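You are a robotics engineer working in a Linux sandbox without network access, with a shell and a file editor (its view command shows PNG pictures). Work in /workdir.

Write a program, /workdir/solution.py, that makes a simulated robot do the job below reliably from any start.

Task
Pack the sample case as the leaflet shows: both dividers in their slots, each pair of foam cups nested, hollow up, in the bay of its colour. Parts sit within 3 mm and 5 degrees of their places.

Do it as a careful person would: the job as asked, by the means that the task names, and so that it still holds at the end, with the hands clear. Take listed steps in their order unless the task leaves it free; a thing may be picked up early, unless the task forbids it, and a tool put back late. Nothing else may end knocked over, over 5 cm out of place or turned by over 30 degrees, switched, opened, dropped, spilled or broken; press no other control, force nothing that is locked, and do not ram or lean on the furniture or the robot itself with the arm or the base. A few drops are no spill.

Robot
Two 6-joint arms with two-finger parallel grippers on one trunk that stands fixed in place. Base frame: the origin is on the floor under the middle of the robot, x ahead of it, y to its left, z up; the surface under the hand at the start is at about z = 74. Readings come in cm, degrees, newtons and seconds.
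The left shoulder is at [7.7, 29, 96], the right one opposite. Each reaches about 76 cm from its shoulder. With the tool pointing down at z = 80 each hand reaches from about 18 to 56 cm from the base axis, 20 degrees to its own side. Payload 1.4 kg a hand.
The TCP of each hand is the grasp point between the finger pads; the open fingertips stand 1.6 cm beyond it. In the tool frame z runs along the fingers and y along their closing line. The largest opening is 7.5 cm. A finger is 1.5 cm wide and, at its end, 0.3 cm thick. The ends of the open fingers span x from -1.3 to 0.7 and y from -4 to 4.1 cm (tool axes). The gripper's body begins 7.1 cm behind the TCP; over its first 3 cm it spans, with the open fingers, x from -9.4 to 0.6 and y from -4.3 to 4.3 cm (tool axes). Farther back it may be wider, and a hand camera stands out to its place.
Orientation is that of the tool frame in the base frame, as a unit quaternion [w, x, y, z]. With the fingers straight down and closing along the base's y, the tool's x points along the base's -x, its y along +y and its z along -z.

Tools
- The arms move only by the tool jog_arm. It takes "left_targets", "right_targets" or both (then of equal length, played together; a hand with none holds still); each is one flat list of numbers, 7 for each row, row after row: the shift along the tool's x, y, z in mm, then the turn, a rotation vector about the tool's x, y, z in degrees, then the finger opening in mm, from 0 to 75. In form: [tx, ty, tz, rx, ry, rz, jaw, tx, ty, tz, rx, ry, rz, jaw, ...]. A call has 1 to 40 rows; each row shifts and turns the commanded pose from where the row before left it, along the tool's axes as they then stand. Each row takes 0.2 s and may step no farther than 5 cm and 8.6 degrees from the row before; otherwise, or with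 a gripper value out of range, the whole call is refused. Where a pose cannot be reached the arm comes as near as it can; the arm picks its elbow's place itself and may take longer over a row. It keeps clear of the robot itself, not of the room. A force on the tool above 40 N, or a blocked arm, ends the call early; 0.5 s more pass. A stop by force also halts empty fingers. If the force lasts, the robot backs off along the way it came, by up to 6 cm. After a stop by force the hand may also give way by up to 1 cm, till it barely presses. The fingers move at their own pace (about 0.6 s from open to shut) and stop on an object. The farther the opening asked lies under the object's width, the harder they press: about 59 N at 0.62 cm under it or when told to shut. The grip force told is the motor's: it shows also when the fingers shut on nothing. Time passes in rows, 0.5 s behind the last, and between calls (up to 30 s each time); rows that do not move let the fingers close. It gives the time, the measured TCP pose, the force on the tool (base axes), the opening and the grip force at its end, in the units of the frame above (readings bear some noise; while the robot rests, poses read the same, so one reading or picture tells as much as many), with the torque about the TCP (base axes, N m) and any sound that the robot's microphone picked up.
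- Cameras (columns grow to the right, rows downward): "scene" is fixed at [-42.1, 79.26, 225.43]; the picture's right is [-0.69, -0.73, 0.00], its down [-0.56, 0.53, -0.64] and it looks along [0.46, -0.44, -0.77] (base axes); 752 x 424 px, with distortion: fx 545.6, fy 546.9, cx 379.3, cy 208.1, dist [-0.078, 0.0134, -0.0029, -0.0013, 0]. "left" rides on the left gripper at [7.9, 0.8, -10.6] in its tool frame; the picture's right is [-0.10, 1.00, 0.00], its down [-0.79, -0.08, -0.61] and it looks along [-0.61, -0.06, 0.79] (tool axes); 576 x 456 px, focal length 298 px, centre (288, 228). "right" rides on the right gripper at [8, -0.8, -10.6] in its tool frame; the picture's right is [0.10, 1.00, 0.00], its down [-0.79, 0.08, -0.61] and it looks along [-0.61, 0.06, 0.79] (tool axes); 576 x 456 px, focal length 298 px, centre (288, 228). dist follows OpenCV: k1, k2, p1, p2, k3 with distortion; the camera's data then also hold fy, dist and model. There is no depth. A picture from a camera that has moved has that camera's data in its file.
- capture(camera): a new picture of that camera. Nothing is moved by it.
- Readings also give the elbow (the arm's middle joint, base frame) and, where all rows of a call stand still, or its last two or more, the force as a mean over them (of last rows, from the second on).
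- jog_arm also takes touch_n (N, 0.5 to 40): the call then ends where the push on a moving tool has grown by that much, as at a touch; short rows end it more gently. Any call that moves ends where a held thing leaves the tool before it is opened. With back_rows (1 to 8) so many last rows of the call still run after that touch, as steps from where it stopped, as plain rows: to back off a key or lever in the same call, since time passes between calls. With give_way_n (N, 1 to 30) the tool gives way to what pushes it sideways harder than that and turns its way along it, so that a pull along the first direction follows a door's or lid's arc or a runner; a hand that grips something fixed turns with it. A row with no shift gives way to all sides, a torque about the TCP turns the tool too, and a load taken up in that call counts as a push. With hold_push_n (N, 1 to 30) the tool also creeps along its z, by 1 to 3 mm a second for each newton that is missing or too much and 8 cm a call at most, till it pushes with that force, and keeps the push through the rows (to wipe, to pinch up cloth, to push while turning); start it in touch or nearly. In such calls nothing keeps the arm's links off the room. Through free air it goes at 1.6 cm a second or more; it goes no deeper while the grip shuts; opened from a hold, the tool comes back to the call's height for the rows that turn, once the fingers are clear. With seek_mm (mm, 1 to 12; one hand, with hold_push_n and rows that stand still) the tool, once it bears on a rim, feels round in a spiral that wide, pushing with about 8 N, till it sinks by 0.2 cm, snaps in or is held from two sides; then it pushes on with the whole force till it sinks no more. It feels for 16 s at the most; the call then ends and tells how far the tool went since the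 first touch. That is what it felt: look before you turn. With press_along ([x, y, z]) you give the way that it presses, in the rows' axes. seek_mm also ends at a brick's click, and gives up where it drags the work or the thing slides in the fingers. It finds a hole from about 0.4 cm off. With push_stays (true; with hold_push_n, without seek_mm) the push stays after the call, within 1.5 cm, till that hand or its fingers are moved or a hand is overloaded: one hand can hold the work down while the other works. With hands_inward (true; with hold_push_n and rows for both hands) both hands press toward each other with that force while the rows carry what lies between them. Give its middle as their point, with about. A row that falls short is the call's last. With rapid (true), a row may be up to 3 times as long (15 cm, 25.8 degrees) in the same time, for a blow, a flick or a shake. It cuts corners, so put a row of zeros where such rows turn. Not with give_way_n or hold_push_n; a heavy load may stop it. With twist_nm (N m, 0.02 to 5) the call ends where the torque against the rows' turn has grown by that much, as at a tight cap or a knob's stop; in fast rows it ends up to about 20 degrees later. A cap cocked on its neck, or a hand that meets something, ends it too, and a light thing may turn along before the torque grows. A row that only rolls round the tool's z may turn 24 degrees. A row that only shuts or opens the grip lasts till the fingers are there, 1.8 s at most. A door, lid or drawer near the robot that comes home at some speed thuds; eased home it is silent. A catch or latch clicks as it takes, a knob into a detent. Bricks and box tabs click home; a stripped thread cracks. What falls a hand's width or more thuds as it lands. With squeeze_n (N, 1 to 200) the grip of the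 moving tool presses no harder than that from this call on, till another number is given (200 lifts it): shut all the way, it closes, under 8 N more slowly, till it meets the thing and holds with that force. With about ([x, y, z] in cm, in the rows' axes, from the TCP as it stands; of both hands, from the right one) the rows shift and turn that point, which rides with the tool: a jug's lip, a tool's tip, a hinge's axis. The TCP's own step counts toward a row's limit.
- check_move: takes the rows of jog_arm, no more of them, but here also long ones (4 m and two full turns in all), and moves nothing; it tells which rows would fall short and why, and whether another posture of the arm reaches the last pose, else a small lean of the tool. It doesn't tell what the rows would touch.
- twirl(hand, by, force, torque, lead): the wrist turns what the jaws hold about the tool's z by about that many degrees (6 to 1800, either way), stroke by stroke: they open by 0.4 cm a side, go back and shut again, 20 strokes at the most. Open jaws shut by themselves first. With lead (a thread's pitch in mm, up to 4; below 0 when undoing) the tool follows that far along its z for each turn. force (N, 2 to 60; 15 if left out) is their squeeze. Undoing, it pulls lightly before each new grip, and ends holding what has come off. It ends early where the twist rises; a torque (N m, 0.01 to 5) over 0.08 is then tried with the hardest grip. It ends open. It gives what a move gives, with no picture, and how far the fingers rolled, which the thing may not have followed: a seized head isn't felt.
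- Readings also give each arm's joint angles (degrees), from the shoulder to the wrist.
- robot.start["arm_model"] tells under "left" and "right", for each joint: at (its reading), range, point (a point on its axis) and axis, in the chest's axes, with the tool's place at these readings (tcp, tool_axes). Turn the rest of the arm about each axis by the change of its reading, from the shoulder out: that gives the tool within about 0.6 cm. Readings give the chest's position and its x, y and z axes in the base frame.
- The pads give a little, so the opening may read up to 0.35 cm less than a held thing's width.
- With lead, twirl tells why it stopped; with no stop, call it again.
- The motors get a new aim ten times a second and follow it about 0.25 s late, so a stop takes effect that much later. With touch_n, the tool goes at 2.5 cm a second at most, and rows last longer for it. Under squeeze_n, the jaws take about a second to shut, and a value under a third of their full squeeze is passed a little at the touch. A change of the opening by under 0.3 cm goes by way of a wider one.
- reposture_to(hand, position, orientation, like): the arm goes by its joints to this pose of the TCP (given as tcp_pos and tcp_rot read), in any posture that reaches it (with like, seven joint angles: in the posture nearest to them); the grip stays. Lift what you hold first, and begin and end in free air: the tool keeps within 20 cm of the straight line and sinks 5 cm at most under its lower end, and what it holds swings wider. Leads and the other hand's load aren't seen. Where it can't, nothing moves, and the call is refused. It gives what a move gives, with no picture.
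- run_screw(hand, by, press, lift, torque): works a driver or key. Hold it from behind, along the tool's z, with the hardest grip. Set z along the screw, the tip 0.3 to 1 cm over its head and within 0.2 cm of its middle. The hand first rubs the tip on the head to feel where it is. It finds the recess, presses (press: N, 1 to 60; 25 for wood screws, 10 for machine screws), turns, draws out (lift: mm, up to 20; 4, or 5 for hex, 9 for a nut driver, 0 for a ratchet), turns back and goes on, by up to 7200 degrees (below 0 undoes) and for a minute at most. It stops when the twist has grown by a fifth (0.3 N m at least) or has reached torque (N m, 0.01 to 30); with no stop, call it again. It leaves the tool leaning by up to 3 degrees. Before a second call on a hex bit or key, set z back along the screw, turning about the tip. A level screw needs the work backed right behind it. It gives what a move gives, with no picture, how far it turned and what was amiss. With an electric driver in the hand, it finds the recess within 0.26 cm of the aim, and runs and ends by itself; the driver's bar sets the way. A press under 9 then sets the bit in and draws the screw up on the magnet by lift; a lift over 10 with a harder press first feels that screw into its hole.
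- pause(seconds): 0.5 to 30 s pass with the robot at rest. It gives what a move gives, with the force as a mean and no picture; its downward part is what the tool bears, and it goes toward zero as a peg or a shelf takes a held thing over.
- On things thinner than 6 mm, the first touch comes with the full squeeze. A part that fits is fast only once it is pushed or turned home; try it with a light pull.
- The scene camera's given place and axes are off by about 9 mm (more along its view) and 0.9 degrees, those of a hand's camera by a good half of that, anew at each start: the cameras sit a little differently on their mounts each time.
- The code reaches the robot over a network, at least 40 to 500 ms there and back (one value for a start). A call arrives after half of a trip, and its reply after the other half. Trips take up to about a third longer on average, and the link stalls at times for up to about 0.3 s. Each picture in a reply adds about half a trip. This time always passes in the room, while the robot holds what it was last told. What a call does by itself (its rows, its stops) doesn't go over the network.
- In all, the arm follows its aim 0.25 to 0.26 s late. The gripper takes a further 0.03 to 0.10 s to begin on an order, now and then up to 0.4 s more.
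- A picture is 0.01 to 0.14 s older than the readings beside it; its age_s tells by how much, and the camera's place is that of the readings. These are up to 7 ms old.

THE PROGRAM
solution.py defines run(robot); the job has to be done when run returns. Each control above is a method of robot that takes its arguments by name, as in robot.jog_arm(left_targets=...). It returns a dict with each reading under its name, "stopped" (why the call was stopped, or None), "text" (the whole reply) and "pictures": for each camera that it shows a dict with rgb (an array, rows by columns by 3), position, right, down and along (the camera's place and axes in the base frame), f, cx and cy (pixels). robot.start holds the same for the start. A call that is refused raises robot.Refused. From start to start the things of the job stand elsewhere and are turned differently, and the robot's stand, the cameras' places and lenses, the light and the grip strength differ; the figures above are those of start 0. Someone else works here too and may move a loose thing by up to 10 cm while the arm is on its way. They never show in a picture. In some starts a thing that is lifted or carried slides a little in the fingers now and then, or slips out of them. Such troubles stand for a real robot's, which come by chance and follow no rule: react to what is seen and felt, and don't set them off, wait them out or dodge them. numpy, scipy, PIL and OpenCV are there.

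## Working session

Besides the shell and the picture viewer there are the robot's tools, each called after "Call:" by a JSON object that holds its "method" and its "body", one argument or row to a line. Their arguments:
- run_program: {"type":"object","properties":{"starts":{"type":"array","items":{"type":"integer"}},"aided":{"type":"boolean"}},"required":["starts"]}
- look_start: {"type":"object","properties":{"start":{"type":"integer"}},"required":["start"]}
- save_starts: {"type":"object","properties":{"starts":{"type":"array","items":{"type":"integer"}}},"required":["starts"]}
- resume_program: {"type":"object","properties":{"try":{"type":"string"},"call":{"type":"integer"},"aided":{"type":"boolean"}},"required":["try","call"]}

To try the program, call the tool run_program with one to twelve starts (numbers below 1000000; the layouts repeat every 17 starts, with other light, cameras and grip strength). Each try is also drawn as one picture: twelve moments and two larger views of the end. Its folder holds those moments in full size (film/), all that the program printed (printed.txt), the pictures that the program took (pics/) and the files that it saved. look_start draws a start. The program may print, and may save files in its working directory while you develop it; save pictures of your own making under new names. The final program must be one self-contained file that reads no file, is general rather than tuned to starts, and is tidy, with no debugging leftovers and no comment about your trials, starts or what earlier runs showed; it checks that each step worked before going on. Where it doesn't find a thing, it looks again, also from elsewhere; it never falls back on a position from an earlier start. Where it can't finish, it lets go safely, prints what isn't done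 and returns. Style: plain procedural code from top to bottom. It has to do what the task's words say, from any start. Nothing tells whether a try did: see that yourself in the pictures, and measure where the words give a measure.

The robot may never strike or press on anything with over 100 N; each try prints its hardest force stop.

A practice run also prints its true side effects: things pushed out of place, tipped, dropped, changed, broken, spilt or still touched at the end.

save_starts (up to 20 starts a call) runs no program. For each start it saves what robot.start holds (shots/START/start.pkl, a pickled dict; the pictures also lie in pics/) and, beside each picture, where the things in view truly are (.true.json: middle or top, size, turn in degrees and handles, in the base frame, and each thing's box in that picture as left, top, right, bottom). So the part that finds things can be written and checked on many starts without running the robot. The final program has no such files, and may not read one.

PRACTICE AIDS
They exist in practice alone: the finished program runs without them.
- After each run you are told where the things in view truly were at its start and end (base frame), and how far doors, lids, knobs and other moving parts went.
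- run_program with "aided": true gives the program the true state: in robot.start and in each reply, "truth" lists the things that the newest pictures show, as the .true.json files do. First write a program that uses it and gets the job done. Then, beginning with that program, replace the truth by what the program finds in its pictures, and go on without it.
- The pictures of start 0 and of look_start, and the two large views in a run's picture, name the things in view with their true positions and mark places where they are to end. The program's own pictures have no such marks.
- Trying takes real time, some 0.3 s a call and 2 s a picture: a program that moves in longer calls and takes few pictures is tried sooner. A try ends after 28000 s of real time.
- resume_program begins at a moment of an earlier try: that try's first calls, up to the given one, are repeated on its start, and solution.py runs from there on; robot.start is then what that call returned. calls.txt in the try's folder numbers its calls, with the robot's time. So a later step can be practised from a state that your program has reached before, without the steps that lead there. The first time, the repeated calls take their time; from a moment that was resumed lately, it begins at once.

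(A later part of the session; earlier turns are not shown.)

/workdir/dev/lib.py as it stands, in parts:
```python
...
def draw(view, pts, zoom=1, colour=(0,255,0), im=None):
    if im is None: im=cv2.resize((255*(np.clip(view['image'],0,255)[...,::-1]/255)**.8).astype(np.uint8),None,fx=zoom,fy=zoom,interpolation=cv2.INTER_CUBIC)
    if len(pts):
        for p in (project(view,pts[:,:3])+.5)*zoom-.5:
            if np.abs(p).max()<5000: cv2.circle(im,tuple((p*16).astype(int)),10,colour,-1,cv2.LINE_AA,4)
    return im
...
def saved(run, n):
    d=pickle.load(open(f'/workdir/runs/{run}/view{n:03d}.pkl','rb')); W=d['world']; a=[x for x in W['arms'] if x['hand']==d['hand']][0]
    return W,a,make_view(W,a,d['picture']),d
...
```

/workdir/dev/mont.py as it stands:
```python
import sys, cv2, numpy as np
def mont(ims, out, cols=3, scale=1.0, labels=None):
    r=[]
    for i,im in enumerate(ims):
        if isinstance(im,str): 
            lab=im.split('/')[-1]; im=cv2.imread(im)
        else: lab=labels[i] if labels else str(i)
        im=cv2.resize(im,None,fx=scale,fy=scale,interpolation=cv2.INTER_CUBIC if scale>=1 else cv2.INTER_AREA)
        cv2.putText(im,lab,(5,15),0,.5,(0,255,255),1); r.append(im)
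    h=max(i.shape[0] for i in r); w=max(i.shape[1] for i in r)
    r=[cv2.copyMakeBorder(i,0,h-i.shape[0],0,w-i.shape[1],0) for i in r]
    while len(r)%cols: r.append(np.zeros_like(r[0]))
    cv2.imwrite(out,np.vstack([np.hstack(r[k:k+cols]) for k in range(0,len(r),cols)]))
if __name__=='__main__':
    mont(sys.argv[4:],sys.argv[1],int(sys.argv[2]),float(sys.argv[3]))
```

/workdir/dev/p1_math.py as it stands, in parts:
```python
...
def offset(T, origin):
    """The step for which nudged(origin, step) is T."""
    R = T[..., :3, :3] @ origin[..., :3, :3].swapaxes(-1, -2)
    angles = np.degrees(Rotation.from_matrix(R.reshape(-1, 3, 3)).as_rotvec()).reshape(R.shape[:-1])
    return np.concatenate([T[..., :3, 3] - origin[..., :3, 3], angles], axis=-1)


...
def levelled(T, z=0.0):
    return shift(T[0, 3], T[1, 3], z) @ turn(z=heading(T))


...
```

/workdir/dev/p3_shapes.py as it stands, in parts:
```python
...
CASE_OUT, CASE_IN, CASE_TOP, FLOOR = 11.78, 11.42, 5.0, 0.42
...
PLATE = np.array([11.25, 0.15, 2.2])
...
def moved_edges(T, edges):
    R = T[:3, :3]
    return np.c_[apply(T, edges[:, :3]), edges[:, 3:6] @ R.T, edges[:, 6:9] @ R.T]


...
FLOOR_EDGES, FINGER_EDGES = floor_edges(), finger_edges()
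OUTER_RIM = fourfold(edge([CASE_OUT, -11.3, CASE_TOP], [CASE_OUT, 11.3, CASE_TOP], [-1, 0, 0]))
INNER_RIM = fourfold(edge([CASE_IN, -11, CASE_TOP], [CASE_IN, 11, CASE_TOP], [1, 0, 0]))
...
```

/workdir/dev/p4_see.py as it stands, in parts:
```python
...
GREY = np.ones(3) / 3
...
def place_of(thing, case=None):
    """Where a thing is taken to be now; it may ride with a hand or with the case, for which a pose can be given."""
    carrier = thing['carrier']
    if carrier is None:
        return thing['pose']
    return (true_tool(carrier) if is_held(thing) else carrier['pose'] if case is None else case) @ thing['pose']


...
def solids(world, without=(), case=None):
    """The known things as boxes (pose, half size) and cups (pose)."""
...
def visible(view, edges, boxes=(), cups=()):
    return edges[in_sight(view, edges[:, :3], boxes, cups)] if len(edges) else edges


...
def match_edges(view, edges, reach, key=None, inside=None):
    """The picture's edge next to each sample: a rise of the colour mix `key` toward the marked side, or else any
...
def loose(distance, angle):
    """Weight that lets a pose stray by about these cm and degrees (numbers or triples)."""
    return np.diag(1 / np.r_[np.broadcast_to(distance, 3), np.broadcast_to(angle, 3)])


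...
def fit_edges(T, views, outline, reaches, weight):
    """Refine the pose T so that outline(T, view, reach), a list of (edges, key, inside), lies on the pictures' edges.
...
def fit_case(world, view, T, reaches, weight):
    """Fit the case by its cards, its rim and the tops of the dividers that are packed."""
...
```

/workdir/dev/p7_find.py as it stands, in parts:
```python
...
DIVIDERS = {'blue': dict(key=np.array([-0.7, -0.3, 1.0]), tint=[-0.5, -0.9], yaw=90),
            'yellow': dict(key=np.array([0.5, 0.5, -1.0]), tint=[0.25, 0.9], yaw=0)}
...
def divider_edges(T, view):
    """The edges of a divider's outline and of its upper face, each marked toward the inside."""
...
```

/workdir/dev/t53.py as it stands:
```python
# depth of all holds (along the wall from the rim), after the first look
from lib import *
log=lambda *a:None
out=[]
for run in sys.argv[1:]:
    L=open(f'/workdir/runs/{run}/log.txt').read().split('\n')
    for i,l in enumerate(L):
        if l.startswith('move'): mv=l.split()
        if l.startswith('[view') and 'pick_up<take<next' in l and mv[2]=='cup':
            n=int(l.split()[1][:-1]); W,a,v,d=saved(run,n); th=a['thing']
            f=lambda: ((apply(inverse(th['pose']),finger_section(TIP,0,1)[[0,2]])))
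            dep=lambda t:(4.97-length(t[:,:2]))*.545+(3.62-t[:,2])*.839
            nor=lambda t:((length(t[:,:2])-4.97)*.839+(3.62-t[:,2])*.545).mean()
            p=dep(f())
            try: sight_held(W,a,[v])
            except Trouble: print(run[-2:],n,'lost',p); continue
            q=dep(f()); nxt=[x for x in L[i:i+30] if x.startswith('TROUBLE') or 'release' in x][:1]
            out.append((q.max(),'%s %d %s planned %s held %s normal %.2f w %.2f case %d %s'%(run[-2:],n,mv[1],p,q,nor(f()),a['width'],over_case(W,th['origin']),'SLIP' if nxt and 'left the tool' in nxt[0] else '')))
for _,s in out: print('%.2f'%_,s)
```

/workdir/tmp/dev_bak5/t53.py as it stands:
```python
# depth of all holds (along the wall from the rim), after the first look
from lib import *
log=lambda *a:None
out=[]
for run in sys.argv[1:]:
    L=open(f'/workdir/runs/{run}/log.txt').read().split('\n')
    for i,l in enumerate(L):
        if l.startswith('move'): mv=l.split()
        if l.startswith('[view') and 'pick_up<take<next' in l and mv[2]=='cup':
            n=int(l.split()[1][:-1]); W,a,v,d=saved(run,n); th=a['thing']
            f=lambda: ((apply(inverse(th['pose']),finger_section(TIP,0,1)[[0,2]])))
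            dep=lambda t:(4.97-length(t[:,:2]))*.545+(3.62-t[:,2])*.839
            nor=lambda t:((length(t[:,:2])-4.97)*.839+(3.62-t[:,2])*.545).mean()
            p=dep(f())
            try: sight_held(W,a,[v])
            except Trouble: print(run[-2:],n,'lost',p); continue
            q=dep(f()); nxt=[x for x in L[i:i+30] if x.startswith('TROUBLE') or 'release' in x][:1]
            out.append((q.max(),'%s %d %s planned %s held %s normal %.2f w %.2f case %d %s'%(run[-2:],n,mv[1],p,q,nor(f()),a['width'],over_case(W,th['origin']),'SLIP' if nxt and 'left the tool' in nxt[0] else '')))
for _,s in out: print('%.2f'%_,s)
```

```bash
cd /workdir/runs; grep -B14 -A10 "cannot be set down" 018_start15/log.txt | cut -c1-210; echo ------; grep -B8 -A3 "case is not where" 018_start12/log.txt 018_start23/log.txt | cut -c1-220 ; echo -----; grep -B12 -A6 "out of reach" 018_start28/log.txt | cut -c1-200
```

```text
   noticed beige 0.13 [34.56 27.56 -0.1 ] 0.01
   noticed beige 5 [34.27 11.82  0.5 ] 0.02
[view 187] left look_at<inspect_closely<next_step
   case [-0.1  -0.09  0.08 -0.02  0.08 -0.35] 314 0.96 0.95 1
INSPECT beige cup 0 False [0.64] [-0.15  0.7  -0.07  1.74 -0.81  4.83] 126 0.99
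move beige cup right 1.93
[view 188] right sight_resting<pick_up<take
   resting beige [ 0.19  0.18 -0.07  0.49  0.03  0.05] 115 0.93 True
[view 189] right sight_resting<pick_up<take
   resting beige [-0.12  0.06 -0.03 -0.08  0.    0.22] 105 0.92 True
   at grip [ 0.03  0.01 -0.05  0.1  -0.14 -0.08] 0.39
[view 190] right pick_up<take<next_step
   held beige [-0.1   0.06 -0.12 -2.18  0.86 -0.  ] 98 0.86 True 1 width 0.39
   deliver [inf inf inf inf inf inf inf inf inf inf inf inf inf inf inf inf]
TROUBLE the beige cup cannot be set down as it is held
[view 191] left look_at<find_case<review
   case [ 0.07  0.12 -0.09  0.1  -0.06  0.26] 474 0.96 0.92 1
INSPECT blue divider 0 True [0.05 0.08] [ 0.06 -0.05 -0.   -0.26 -0.33 -0.13] 75 0.93
INSPECT yellow divider 0 True [0.03 0.03] [-0.03  0.    0.09  0.11  0.05 -0.01] 87 1.0
INSPECT black cup 1 True [0.05 0.06 0.16] [ 0.03  0.   -0.13 -1.77 -0.89 -1.02] 114 0.94
INSPECT pink cup 1 True [0.07 0.1  0.03] [ 0.04 -0.11 -0.05 -0.63 -0.21  0.07] 136 1.0
INSPECT white cup 0 True [0.09] [ 0.08 -0.08 -0.08 -1.36  0.08  0.27] 83 1.0
   noticed beige 0.06 [34.56 27.55 -0.12] 0.01
   deliver [0.   0.   1.22  inf  inf  inf  inf 0.15 0.12 0.   0.    inf  inf  inf  inf  inf]
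[view 192] right sight_work<set_down<deliver
------
018_start12/log.txt-   case [-0.17  0.17 -0.06 -0.01  0.19  0.06] 228 0.86 0.81 1
018_start12/log.txt-   held beige [-0.03 -0.13 -0.21  0.26  0.19  0.09] 92 0.84 True 1 width 0.21
018_start12/log.txt-[view 78] right sight_work<steer<set_down
018_start12/log.txt-   case [-0.06  0.08  0.08 -0.01 -0.06  0.08] 216 0.84 0.76 1
018_start12/log.txt-   held beige [ 0.01  0.02  0.06 -0.2  -0.07 -0.11] 88 0.81 True 3 width 0.21
018_start12/log.txt-   at 5.03 miss 0.13 [-0.08 -0.05 -0.08  0.31  0.03  0.24] tool [-0.11 -0.02  0.02  0.09 -0.04  0.21]
018_start12/log.txt-[view 79] right sight_work<steer<set_down
018_start12/log.txt-   case [ 0.05 -0.01  0.03  0.16 -0.01  0.02] 142 0.66 0.44 5
018_start12/log.txt:TROUBLE the case is not where it was
018_start12/log.txt-[view 80] left look_at<find_case<review
018_start12/log.txt-   case [ 0.12 -0.14 -0.11 -0.1   0.19 -0.17] 485 0.89 0.86 1
018_start12/log.txt-INSPECT blue divider 0 True [0.07 0.08] [ 0.02 -0.06 -0.01  0.23 -0.03 -0.03] 87 1.0
--
018_start23/log.txt-[view 192] left sight_resting<pick_up<take
018_start23/log.txt-   resting beige [-0.03 -0.01 -0.02 -0.    0.08 -0.04] 120 0.88 True
018_start23/log.txt-   at grip [-0.08  0.01 -0.1  -0.05  0.45 -0.18] 0.18
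018_start23/log.txt-[view 193] left pick_up<take<next_step
018_start23/log.txt-   held beige [ 0.11 -0.04 -0.05 -2.71  0.69  3.92] 109 0.88 True 1 width 0.18
018_start23/log.txt-   deliver [1.14  inf]
018_start23/log.txt-[view 194] left sight_work<set_down<deliver
018_start23/log.txt-   case [ 0.15  0.1  -0.01  0.08  0.43 -0.01] 151 0.57 0.56 5
018_start23/log.txt:TROUBLE the case is not where it was
018_start23/log.txt-[view 195] right look_at<find_case<review
018_start23/log.txt-   case [ 0.11  0.05 -0.01  0.1   0.27  0.1 ] 358 0.74 0.46 5
018_start23/log.txt-INSPECT blue divider 0 True [0.11 0.09] [ 0.05  0.04  0.01 -0.31  0.97  0.07] 60 0.78
-----
   resting pink [-0.09 -0.07  0.02  0.21 -0.13 -0.18] 131 0.92 True
   at grip [ 0.01 -0.05  0.12 -0.12  0.16 -0.06] 0.24
[view 136] left pick_up<take<next_step
   held pink [-0.   -0.03  0.14  1.97  0.24 -6.33] 110 0.92 True 1 width 0.24
   deliver [1.17  inf]
[view 137] left sight_work<set_down<deliver
   case [-0.38  0.15 -0.46 -0.12 -0.17 -0.44] 98 0.73 0.61 5
   held pink [ 0.    0.06  0.02  1.1   0.38 -1.98] 108 0.92 True 1 width 0.22
[view 138] left sight_work<steer<set_down
   case [ 0.64 -0.29  0.29  0.73  0.45  0.6 ] 153 0.81 0.77 5
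   held pink [ 0.02 -0.01 -0.01 -0.   -0.11  0.04] 99 0.85 True 1 width 0.22
   at 4.35 miss 0.82 [-0.67  0.24 -0.26 -0.87 -0.73 -0.44] tool [ 0.03  0.01 -0.14 -0.23 -0.2   0.13]
TROUBLE a pose is out of reach
[view 139] right look_at<find_case<review
   case [-0.24  0.1   0.08 -0.69 -0.19 -0.2 ] 316 0.87 0.72 5
INSPECT blue divider 0 True [0.05 0.05] [ 0.01  0.06 -0.02  0.15  0.05 -0.02] 60 0.95
INSPECT yellow divider 0 True [0.08 0.05] [ 0.    0.02  0.14  0.2   0.08 -0.01] 62 0.97
INSPECT black cup 1 True [0.24 0.24 0.18] [ 0.11  0.27 -0.06  2.49  0.92  0.38] 129 0.95
INSPECT pink cup 0 True [0.08] [-0.04 -0.06  0.05 -0.05 -0.13  0.14] 133 0.88
```

```bash
cd /workdir/runs; grep -h TROUBLE 018*/log.txt 017*/log.txt | sed 's/black\|pink\|beige\|white/X/' | sort | uniq -c | sort -rn; grep -B16 -A3 "does not go into" 018*/log.txt | grep -v "view\|   case" | cut -c1-220
```

```text
     36 TROUBLE the X cup cannot be made out in the fingers
     21 TROUBLE there is no grip for a yellow divider
     20 TROUBLE the X cup is not where it was
     16 TROUBLE the fingers did not shut on the X cup as they should
      4 TROUBLE a X cup is not to be seen
      2 TROUBLE the yellow divider does not go into its slots
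      2 TROUBLE the fingers do not get to the X cup
      2 TROUBLE the case is not where it was
      1 TROUBLE the left arm did not get where it was sent (stopped in row 9 (left hand): the held thing left the tool; the commanded pose is now the measured one)
      1 TROUBLE the left arm did not get where it was sent (stopped in row 8 (left hand): the held thing left the tool; the commanded pose is now the measured one)
      1 TROUBLE the left arm did not get where it was sent (stopped in row 13 (left hand): the held thing left the tool; the commanded pose is now the measured one)
      1 TROUBLE the arm was stopped (stopped in row 6 (left hand): the held thing left the tool; the commanded pose is now the measured one)
      1 TROUBLE the X cup is not in the fingers
      1 TROUBLE the X cup cannot be set down as it is held
      1 TROUBLE a pose is out of reach
018_start23/log.txt-   held yellow [-0.01  0.03  0.03  0.25  0.05 -0.02] 126 0.88 True 1 width 0.27
018_start23/log.txt-   at 4.85 miss 0.17 [ 0.02 -0.11 -0.13 -0.17  0.1  -0.15] tool [-0.03 -0.01 -0.06  0.09 -0.03 -0.06]
018_start23/log.txt-   held yellow [ 0.01 -0.02  0.03  0.15 -0.09 -0.07] 124 0.86 True 1 width 0.27
018_start23/log.txt-   at 4.85 miss 0.07 [ 0.04 -0.02 -0.05  0.   -0.21 -0.06] tool [ 0.03  0.03 -0.04  0.17 -0.13 -0.03]
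018_start23/log.txt-   held yellow [-0.04 -0.02  0.    0.06 -2.44 -0.16] 118 0.85 True 1 width 0.27
018_start23/log.txt-   at 3.8 miss 0.53 [ 0.19  0.06  0.19 -0.17 -2.74  0.17] tool [ 0.05  0.06 -0.03 -0.11 -0.21  0.05]
018_start23/log.txt:TROUBLE the yellow divider does not go into its slots
018_start23/log.txt-INSPECT blue divider 0 True [0.04 0.05] [-0.02 -0.03 -0.    0.17 -0.2   0.05] 89 0.97
--
018_start28/log.txt-   held yellow [ 0.01  0.03  0.03  0.06  0.06 -0.03] 121 0.87 True 1 width 0.28
018_start28/log.txt-   at 4.85 miss 0.13 [ 0.11 -0.02  0.07 -0.07  0.12 -0.05] tool [ 0.03  0.04  0.01 -0.06  0.15  0.05]
018_start28/log.txt-   held yellow [ 0.02 -0.01 -0.01  0.03  0.01 -0.09] 116 0.83 True 1 width 0.28
018_start28/log.txt-   at 4.85 miss 0.08 [-0.01 -0.07 -0.04  0.02 -0.03 -0.03] tool [ 0.01  0.03  0.04  0.15 -0.11 -0.03]
018_start28/log.txt-   held yellow [-0.06  0.   -0.03 -0.69 -1.96  0.03] 117 0.85 True 1 width 0.26
018_start28/log.txt-   at 3.8 miss 0.64 [ 0.27  0.1   0.24  0.64 -2.87  0.32] tool [ 0.13  0.03 -0.07 -0.02 -0.72  0.2 ]
018_start28/log.txt:TROUBLE the yellow divider does not go into its slots
018_start28/log.txt-INSPECT blue divider 0 True [0.09 0.09] [-0.02  0.   -0.01 -1.02 -0.46 -0.29] 76 0.96
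```

```bash
cd /workdir/dev; cat > t55.py <<'E'
# t55.py run:n ... : case fit with met (green) and unmet (red) samples
from lib import *
ims=[];labs=[]
for arg in sys.argv[1:]:
    run,n=arg.split(':'); W,a,v,d=saved(run,int(n)); T=levelled(W['case']['pose'])
    fit=fit_case(W,v,T,(7,5,3,2,2),loose([0.3,0.3,0.15],[0.3,0.3,0.7])); T=fit['pose']; im=draw(v,[],1.6)
    hiding=solids(W,case=T)
    for edges,key in ((FLOOR_EDGES,GREY),(INNER_RIM,GREY),(OUTER_RIM,None)):
        e=visible(v,moved_edges(T,edges),*hiding)
        if len(e):
            m,_,f=match_edges(v,e,2,key); ok=f&(np.abs(m)<.7)
            draw(v,e[ok],1.6,(0,255,0),im); draw(v,e[~ok],1.6,(0,0,255),im)
    ims.append(im); labs.append('%s %d %.2f %.2f'%(arg,fit['count'],fit['share'],fit['least']))
mont(ims,'../tmp/m.png',2,1,labs)
E
python3 t55.py 018_start12:79 018_start23:194 018_start23:195 018_start28:137
```

```text
(no output)
```

View /workdir/tmp/m.png

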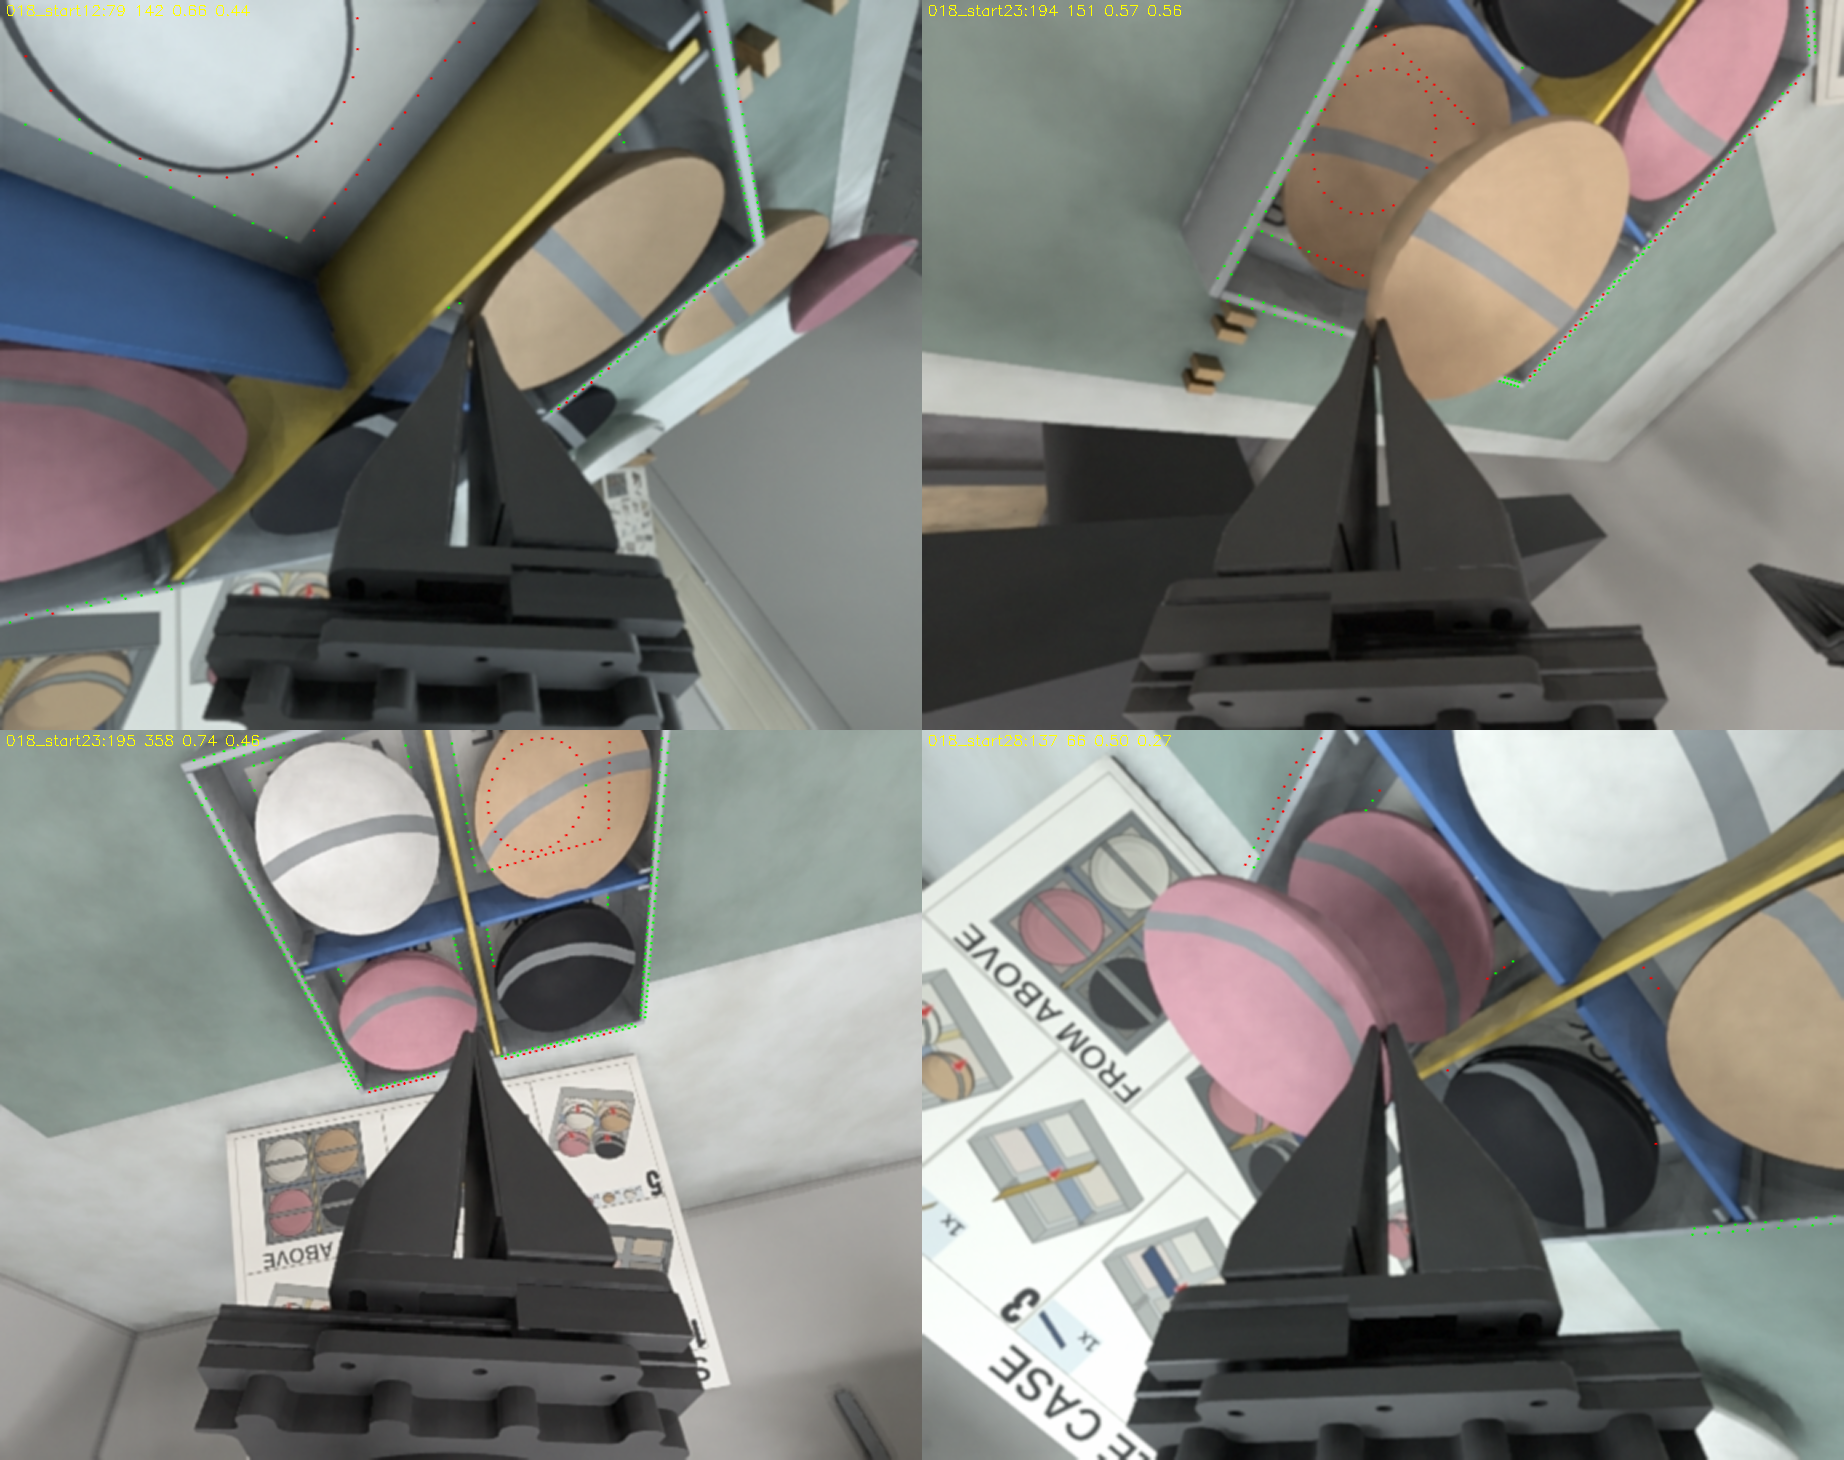

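```bash
cd /workdir/dev; cat > t56.py <<'E'
from lib import *
log=lambda *a:None
import lib
def fit_case2(world, view, T, reaches, weight):
    def outline(T, view, reach):
        hiding = solids(world, case=T)
        parts = [(visible(view, moved_edges(T, edges), *hiding), key, None) for edges, key in
                 ((FLOOR_EDGES, GREY), (INNER_RIM, GREY), (OUTER_RIM, GREY if reach > 2 else None))]
        for thing in world['things'][:2]:
            if thing['packed']:
                edges = divider_edges(place_of(thing, T), view)
                edges = edges[edges[:, 2] > T[2, 3] + FLOOR + 2 * PLATE[2] - 0.15]
                parts.append((visible(view, edges, *hiding), DIVIDERS[thing['name']]['key'] if reach > 2 else None, None))
        return parts
    return fit_edges(T, [view], outline, reaches, weight)
for run in sys.argv[1:]:
    L=open(f'/workdir/runs/{run}/log.txt').read().split('\n')
    for i,l in enumerate(L):
        if l.startswith('[view'): n=int(l.split()[1][:-1]); who=l.split()[3]
        if l.startswith('   case') and float(l.split()[-2])<0.66:
            W,a,v,d=saved(run,n); T=levelled(W['case']['pose']); w=loose([0.3,0.3,0.15],[0.3,0.3,0.7]); o=[]
            for reaches,w in (((14,10,7,5,3,2,2),w),((22,14,10,7,5,3,2,2),w),((14,10,7,5,3,2,2),loose([0.4,0.4,0.3],[0.6,0.6,0.7]))):
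                f=fit_case(W,v,T,reaches,w); o.append('%s %d %.2f %.2f'%(offset(f['pose'],W['case']['pose'])[:3],f['count'],f['share'],f['least']))
            print(run[-2:],n,who[:10],l[8:].split(']')[0][:18],l.split(']')[1],'|',' | '.join(o))
E
python3 t56.py 018_start22 018_start37 018_start9 018_start28 018_start12 018_start16 | cut -c1-200
```

```text
22 75 sight_work [-0.08 -0.08  0.03  219 0.77 0.63 5 | [-0.08 -0.08  0.03] 220 0.77 0.63 | [-0.08 -0.08  0.03] 222 0.78 0.64 | [-0.08 -0.08  0.03] 218 0.77 0.62
22 77 set_down<d [0.13 0.18 0.02 0.  249 0.77 0.64 5 | [0.13 0.18 0.02] 249 0.77 0.64 | [0.13 0.18 0.02] 249 0.77 0.64 | [0.13 0.18 0.02] 251 0.77 0.64
22 167 sight_work [ 0.    0.03  0.02  193 0.76 0.57 5 | [0.   0.03 0.02] 196 0.77 0.59 | [0.   0.03 0.02] 199 0.79 0.61 | [0.   0.04 0.02] 201 0.79 0.63
22 168 sight_work [-0.02 -0.01 -0.    207 0.8 0.65 5 | [-0.02 -0.01 -0.  ] 207 0.80 0.65 | [-0.02 -0.02 -0.  ] 207 0.80 0.65 | [-0.02 -0.01 -0.  ] 207 0.81 0.65
22 169 set_down<d [ 0.02  0.01 -0.    230 0.75 0.6 5 | [ 0.02  0.01 -0.01] 232 0.76 0.61 | [ 0.02  0.01 -0.  ] 230 0.75 0.60 | [ 0.02  0.01 -0.01] 232 0.76 0.61
37 86 sight_work [-0.06 -0.05 -0.03  220 0.8 0.65 5 | [-0.06 -0.05 -0.03] 220 0.80 0.65 | [-0.06 -0.05 -0.03] 220 0.80 0.65 | [-0.06 -0.05 -0.03] 220 0.80 0.65
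37 87 set_down<d [-0.1  -0.14  0.03  232 0.77 0.64 5 | [-0.1  -0.14  0.03] 231 0.77 0.63 | [-0.1  -0.14  0.03] 232 0.77 0.64 | [-0.1  -0.14  0.03] 229 0.76 0.62
t9 90 sight_work [ 0.06  0.11  0.04  201 0.77 0.63 5 | [0.06 0.11 0.04] 204 0.78 0.65 | [0.06 0.11 0.04] 200 0.77 0.63 | [0.06 0.11 0.04] 206 0.79 0.66
t9 91 set_down<d [-0.03 -0.09  0.05  208 0.73 0.58 5 | [-0.03 -0.09  0.05] 207 0.73 0.57 | [-0.03 -0.09  0.05] 206 0.73 0.57 | [-0.03 -0.09  0.05] 209 0.74 0.59
t9 135 sight_work [ 0.12 -0.14  0.07  198 0.76 0.6 5 | [ 0.12 -0.15  0.07] 198 0.76 0.61 | [ 0.12 -0.14  0.07] 199 0.76 0.61 | [ 0.12 -0.15  0.07] 197 0.75 0.60
t9 136 sight_work [-0.04  0.05 -0.01  189 0.75 0.6 5 | [-0.04  0.05 -0.01] 189 0.75 0.60 | [-0.04  0.05 -0.01] 189 0.75 0.60 | [-0.04  0.05 -0.01] 188 0.74 0.59
t9 150 sight_work [-0.07 -0.02 -0.05  185 0.76 0.63 5 | [-0.07 -0.02 -0.05] 188 0.77 0.64 | [-0.07 -0.02 -0.05] 184 0.75 0.63 | [-0.07 -0.02 -0.05] 188 0.77 0.65
28 56 sight_work [-0.   -0.08 -0.02  523 0.83 0.65 5 | [-0.   -0.08 -0.02] 519 0.82 0.64 | [-0.   -0.08 -0.02] 522 0.83 0.65 | [-0.   -0.08 -0.02] 522 0.83 0.64
28 117 sight_work [-0.02 -0.1   0.13  202 0.74 0.63 5 | [-0.02 -0.1   0.13] 199 0.73 0.62 | [-0.02 -0.1   0.13] 199 0.73 0.62 | [-0.03 -0.1   0.13] 199 0.73 0.62
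28 118 sight_work [ 0.06 -0.13 -0.04  198 0.73 0.62 5 | [ 0.06 -0.13 -0.04] 198 0.73 0.62 | [ 0.06 -0.13 -0.04] 195 0.72 0.60 | [ 0.05 -0.13 -0.04] 199 0.73 0.63
28 119 set_down<d [-0.08  0.26  0.02  204 0.73 0.6 5 | [-0.08  0.26  0.02] 205 0.73 0.60 | [-0.08  0.26  0.02] 205 0.73 0.60 | [-0.09  0.26  0.02] 199 0.71 0.58
28 137 sight_work [-0.38  0.15 -0.46  98 0.73 0.61 5 | [-0.29  0.3  -0.7 ] 121 0.91 0.86 | [-0.29  0.3  -0.7 ] 121 0.91 0.86 | [-0.31  0.3  -0.71] 124 0.93 0.89
28 157 sight_work [-0.08 -0.11  0.16  169 0.73 0.65 5 | [-0.08 -0.11  0.16] 167 0.73 0.64 | [-0.08 -0.11  0.16] 168 0.73 0.64 | [-0.35 -0.05  0.28] 170 0.74 0.69
28 158 set_down<d [-0.07 -0.17 -0.04  180 0.69 0.55 5 | [-0.08 -0.17 -0.03] 181 0.69 0.56 | [-0.08 -0.17 -0.03] 182 0.69 0.56 | [-0.08 -0.17 -0.03] 180 0.69 0.55
12 69 sight_work [-0.04  0.03  0.03  241 0.77 0.62 5 | [-0.04  0.03  0.03] 242 0.77 0.62 | [-0.04  0.03  0.03] 241 0.77 0.62 | [-0.04  0.03  0.03] 243 0.78 0.62
12 70 sight_work [ 0.07 -0.09  0.08  197 0.66 0.55 5 | [ 0.07 -0.09  0.08] 193 0.65 0.53 | [ 0.07 -0.1   0.08] 196 0.66 0.55 | [ 0.07 -0.1   0.08] 194 0.65 0.53
12 71 sight_work [ 0.03 -0.05  0.02  203 0.68 0.57 5 | [ 0.03 -0.04  0.02] 202 0.68 0.57 | [ 0.03 -0.05  0.02] 204 0.68 0.57 | [ 0.03 -0.05  0.02] 205 0.69 0.57
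12 72 set_down<d [ 0.05 -0.07  0.    225 0.69 0.62 5 | [ 0.05 -0.07  0.  ] 225 0.69 0.61 | [ 0.05 -0.07  0.  ] 225 0.69 0.62 | [ 0.05 -0.07  0.  ] 226 0.70 0.62
12 79 sight_work [ 0.05 -0.01  0.03  142 0.66 0.44 5 | [ 0.05 -0.01  0.03] 145 0.67 0.47 | [ 0.05 -0.02  0.03] 155 0.72 0.56 | [ 0.05 -0.03  0.03] 157 0.73 0.57
12 83 sight_work [-0.05  0.11  0.02  165 0.75 0.61 5 | [-0.05  0.11  0.02] 165 0.75 0.61 | [-0.05  0.11  0.02] 163 0.74 0.60 | [-0.05  0.11  0.02] 162 0.74 0.60
12 84 sight_work [-0.02 -0.05 -0.01  161 0.73 0.56 5 | [-0.02 -0.05 -0.01] 163 0.73 0.56 | [-0.02 -0.05 -0.01] 161 0.73 0.56 | [-0.02 -0.05 -0.01] 162 0.73 0.56
12 85 set_down<d [ 0.08 -0.06  0.06  186 0.74 0.63 5 | [ 0.08 -0.07  0.06] 186 0.74 0.64 | [ 0.08 -0.07  0.06] 185 0.74 0.64 | [ 0.08 -0.07  0.06] 187 0.75 0.64
12 129 sight_work [-0.13  0.11 -0.01  182 0.78 0.65 5 | [-0.14  0.11 -0.01] 183 0.79 0.65 | [-0.13  0.11 -0.01] 183 0.79 0.65 | [-0.14  0.11 -0.01] 177 0.76 0.62
12 130 sight_work [ 0.09 -0.09  0.03  179 0.77 0.65 5 | [ 0.09 -0.09  0.03] 181 0.78 0.65 | [ 0.09 -0.09  0.03] 179 0.77 0.65 | [ 0.09 -0.09  0.03] 178 0.76 0.64
12 137 sight_work [-0.04  0.02  0.06  159 0.76 0.6 5 | [-0.04  0.02  0.06] 160 0.77 0.61 | [-0.04  0.02  0.06] 164 0.79 0.65 | [-0.04  0.02  0.06] 162 0.78 0.63
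12 145 sight_work [-0.08 -0.18  0.07  193 0.78 0.63 5 | [-0.08 -0.18  0.07] 193 0.78 0.63 | [-0.08 -0.18  0.07] 191 0.77 0.61 | [-0.08 -0.18  0.07] 190 0.77 0.61
12 146 sight_work [-0.01 -0.02 -0.02  193 0.78 0.63 5 | [-0.01 -0.02 -0.02] 192 0.77 0.62 | [-0.01 -0.02 -0.02] 193 0.78 0.63 | [-0.01 -0.02 -0.02] 194 0.78 0.64
12 147 set_down<d [ 0.02  0.01  0.04  210 0.74 0.58 5 | [0.02 0.01 0.03] 215 0.75 0.61 | [0.02 0.01 0.04] 210 0.74 0.58 | [0.03 0.01 0.03] 211 0.74 0.59
12 157 look_at<in [ 0.08 -0.04 -0.15  286 0.77 0.63 5 | [ 0.08 -0.04 -0.15] 285 0.77 0.62 | [ 0.08 -0.04 -0.15] 287 0.77 0.64 | [ 0.08 -0.04 -0.15] 286 0.77 0.63
12 164 look_at<in [ 0.09  0.06 -0.05  213 0.67 0.55 5 | [ 0.09  0.06 -0.05] 214 0.67 0.56 | [ 0.09  0.06 -0.05] 215 0.67 0.56 | [ 0.09  0.06 -0.05] 215 0.67 0.56
16 92 set_down<d [-0.   -0.05  0.01  136 0.76 0.62 5 | [-0.   -0.05  0.01] 137 0.77 0.62 | [-0.   -0.05  0.01] 136 0.76 0.62 | [-0.   -0.05  0.01] 135 0.75 0.61
```

```bash
cd /workdir/dev; python3 t53.py 018_start13 2>&1 | grep -v "   held" | cut -c1-150; grep -B7 "left the tool\|not in the fingers" ../runs/018_start13/log.txt | grep -v "   case" | cut -c1-170; python3 - <<'E'
import glob,re,numpy as np
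for f in sorted(glob.glob('/workdir/runs/01[78]*/log.txt')):
    first=False; out=[]
    for l in open(f):
        if l.startswith('move'): first=True
        if l.startswith('[view'): n=l.split()[1][:-1]
        if l.startswith('   held'):
            v=np.array(l.split('[')[1].split(']')[0].split(),float)
            if not first and 'True' in l and (np.linalg.norm(v[:3])>.3 or np.linalg.norm(v[3:])>2.5): out.append('   %s %s %s'%(n,l.split()[1],v))
            first=False
    print(f.split('/')[-2],len(out)); print('\n'.join(out[:8]))
E
```

```text
13 212 lost [0.44 0.63]
0.52 13 60 black planned [0.44 0.63] held [0.3  0.52] normal 0.02 w 0.19 case 0 
0.77 13 67 pink planned [0.35 0.72] held [0.41 0.77] normal -0.02 w 0.20 case 0 
0.87 13 76 beige planned [0.35 0.72] held [0.5  0.87] normal 0.03 w 0.18 case 0 
0.68 13 87 white planned [0.44 0.63] held [0.48 0.68] normal 0.07 w 0.17 case 0 
0.56 13 94 black planned [0.44 0.63] held [0.35 0.56] normal 0.08 w 0.20 case 0 SLIP
0.52 13 108 black planned [0.53 0.53] held [0.52 0.52] normal 0.06 w 0.38 case 1 
0.54 13 114 black planned [0.53 0.53] held [0.51 0.54] normal 0.15 w 0.32 case 0 
0.73 13 120 black planned [0.44 0.63] held [0.52 0.73] normal 0.11 w 0.18 case 0 
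0.56 13 132 black planned [0.53 0.53] held [0.48 0.56] normal 0.13 w 0.32 case 1 
0.65 13 138 black planned [0.44 0.63] held [0.44 0.65] normal 0.05 w 0.24 case 0 
0.22 13 152 black planned [0.53 0.53] held [0.22 0.22] normal 0.12 w 0.24 case 1 
0.55 13 158 black planned [0.44 0.63] held [0.35 0.55] normal 0.07 w 0.19 case 0 
0.64 13 168 black planned [0.53 0.53] held [0.64 0.63] normal 0.14 w 0.37 case 1 
0.61 13 174 black planned [0.44 0.63] held [0.41 0.61] normal 0.05 w 0.19 case 0 
0.63 13 183 black planned [0.44 0.63] held [0.45 0.63] normal 0.07 w 0.22 case 1 
0.59 13 189 black planned [0.44 0.63] held [0.41 0.59] normal 0.07 w 0.22 case 0 
0.56 13 198 black planned [0.53 0.53] held [0.51 0.56] normal 0.17 w 0.37 case 1 SLIP
0.65 13 204 black planned [0.44 0.63] held [0.47 0.65] normal 0.07 w 0.20 case 0 
0.56 13 257 black planned [0.53 0.53] held [0.54 0.56] normal 0.02 w 0.25 case 1 
0.53 13 263 black planned [0.53 0.53] held [0.51 0.53] normal 0.09 w 0.22 case 0 
0.71 13 269 black planned [0.44 0.63] held [0.53 0.71] normal 0.07 w 0.19 case 0 
0.57 13 277 black planned [0.53 0.53] held [0.54 0.57] normal 0.09 w 0.21 case 1 
0.58 13 283 black planned [0.44 0.63] held [0.37 0.58] normal 0.05 w 0.20 case 0 
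0.89 13 293 black planned [0.35 0.72] held [0.42 0.89] normal 0.08 w 0.26 case 1 
0.65 13 299 black planned [0.44 0.63] held [0.46 0.65] normal 0.09 w 0.21 case 0 
0.87 13 314 black planned [0.35 0.72] held [0.49 0.87] normal 0.08 w 0.24 case 1 
0.67 13 320 black planned [0.44 0.63] held [0.47 0.67] normal 0.08 w 0.19 case 0 
   resting black [-0.13  0.02 -0.06  0.22  0.12 -0.44] 141 0.9 True
[view 93] left sight_resting<pick_up<take
   resting black [ 0.   -0.01  0.06  0.07 -0.02  0.05] 130 0.87 True
   at grip [ 0.08  0.02  0.11  0.06 -0.09  0.11] 0.17
[view 94] left pick_up<take<next_step
   held black [ 0.09 -0.02  0.07  3.41  0.4  -3.12] 121 0.92 True 1 width 0.2
   deliver [ 0. inf]
TROUBLE the left arm did not get where it was sent (stopped in row 8 (left hand): the held thing left the tool; the commanded pose is now the measured one)
--
   held black [-0.02 -0.12  0.01  2.17  2.28 -2.71] 111 0.87 True 1 width 0.37
   deliver [ inf 0.   0.   0.22  inf  inf  inf  inf  inf  inf 0.02  inf  inf  inf  inf  inf]
[view 199] left sight_work<set_down<deliver
   held black [ 0.    0.04  0.01  0.07 -0.05 -0.41] 117 0.92 True 1 width 0.37
[view 200] left sight_work<steer<set_down
   held black [ 0.05 -0.   -0.01  0.02  0.12  0.11] 116 0.91 True 1 width 0.37
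   at 5.45 miss 0.15 [-0.12 -0.02  0.14 -0.19  0.53  0.03] tool [-0.03 -0.    0.13 -0.16  0.46  0.18]
TROUBLE the arm was stopped (stopped in row 6 (left hand): the held thing left the tool; the commanded pose is now the measured one)
--
move black cup left 1.18
[view 210] left sight_resting<pick_up<take
   resting black [-0.02 -0.03  0.16  0.48  0.36 -0.02] 123 0.89 True
[view 211] left sight_resting<pick_up<take
   resting black [-0.12 -0.21 -0.07  0.03  0.03 -0.21] 119 0.89 True
   at grip [-0.01  0.03  0.03  0.01  0.17  0.11] 0.21
[view 212] left pick_up<take<next_step
TROUBLE the black cup is not in the fingers
--
INSPECT pink cup 0 True [0.14] [-0.04  0.14  0.02  0.22 -0.2   0.35] 142 0.9
INSPECT beige cup 0 True [0.15] [-0.11 -0.04  0.01  0.13 -0.73 -0.91] 46 0.9
INSPECT white cup 0 True [0.01] [ 0.01  0.01 -0.02  0.24 -0.06  0.35] 111 1.0
   noticed black 5 [54.81 12.35  1.05] 32.83
[view 216] left look_at<inspect_closely<next_step
INSPECT unseen black cup 100 0.65 0.23 [1.8  0.02 0.02]
TROUBLE the left arm did not get where it was sent (stopped in row 9 (left hand): the held thing left the tool; the commanded pose is now the measured one)
017_start0 8
   24 blue [ 0.19  0.01  0.18  0.16  3.52 -0.33]
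   39 yellow [ 0.38 -0.03  0.04 -0.01  0.12  0.11]
   138 black [ 0.17  0.02  0.08 -4.69  2.16  5.82]
   153 pink [-0.21  0.02 -0.37  1.07  2.77 -0.91]
   243 beige [-0.05 -0.02  0.34 -1.14 -1.03 -0.03]
   245 beige [-0.3   0.41 -0.31  2.45  3.28 -0.28]
   254 beige [-0.32  0.5  -0.26  3.29  3.29  0.91]
   263 beige [-0.02  0.02 -0.04  4.1  -0.48  1.29]
017_start2 1
   127 white [ 0.2  -0.03  0.02  3.3   0.95 -3.02]
017_start20 3
   79 pink [ 0.1   0.01  0.25 -3.28 -1.97  1.96]
   82 pink [-0.17 -0.   -0.28  1.39  2.43 -1.14]
   96 white [-0.24  0.03 -0.43 -1.06  2.87  1.19]
017_start27 1
   43 yellow [-0.05  0.04  0.33  0.68  4.33 -0.01]
017_start5 1
   26 blue [-0.17  0.03  0.13 -2.29  5.13  0.54]
017_start7 1
   66 black [ 0.03 -0.11  0.53 -2.71  1.79  0.47]
018_start12 1
   44 yellow [ 0.02  0.03  0.25  0.06  3.65 -0.29]
018_start13 3
   161 black [ 0.18 -0.04  0.13 -4.01 -2.8   0.37]
   169 black [ 0.3   0.06  0.02 -0.09  0.85 -5.58]
   304 black [-0.04  0.02  0.01 -2.91 -0.02  0.57]
018_start15 0

018_start16 0

018_start18 0

018_start22 1
   41 yellow [-0.06  0.02 -0.19 -0.09  4.37 -0.24]
018_start23 0

018_start28 0

018_start31 0

018_start37 0

018_start8 1
   25 blue [ 0.09 -0.14  0.71  0.69  1.87 -0.26]
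018_start9 0
```

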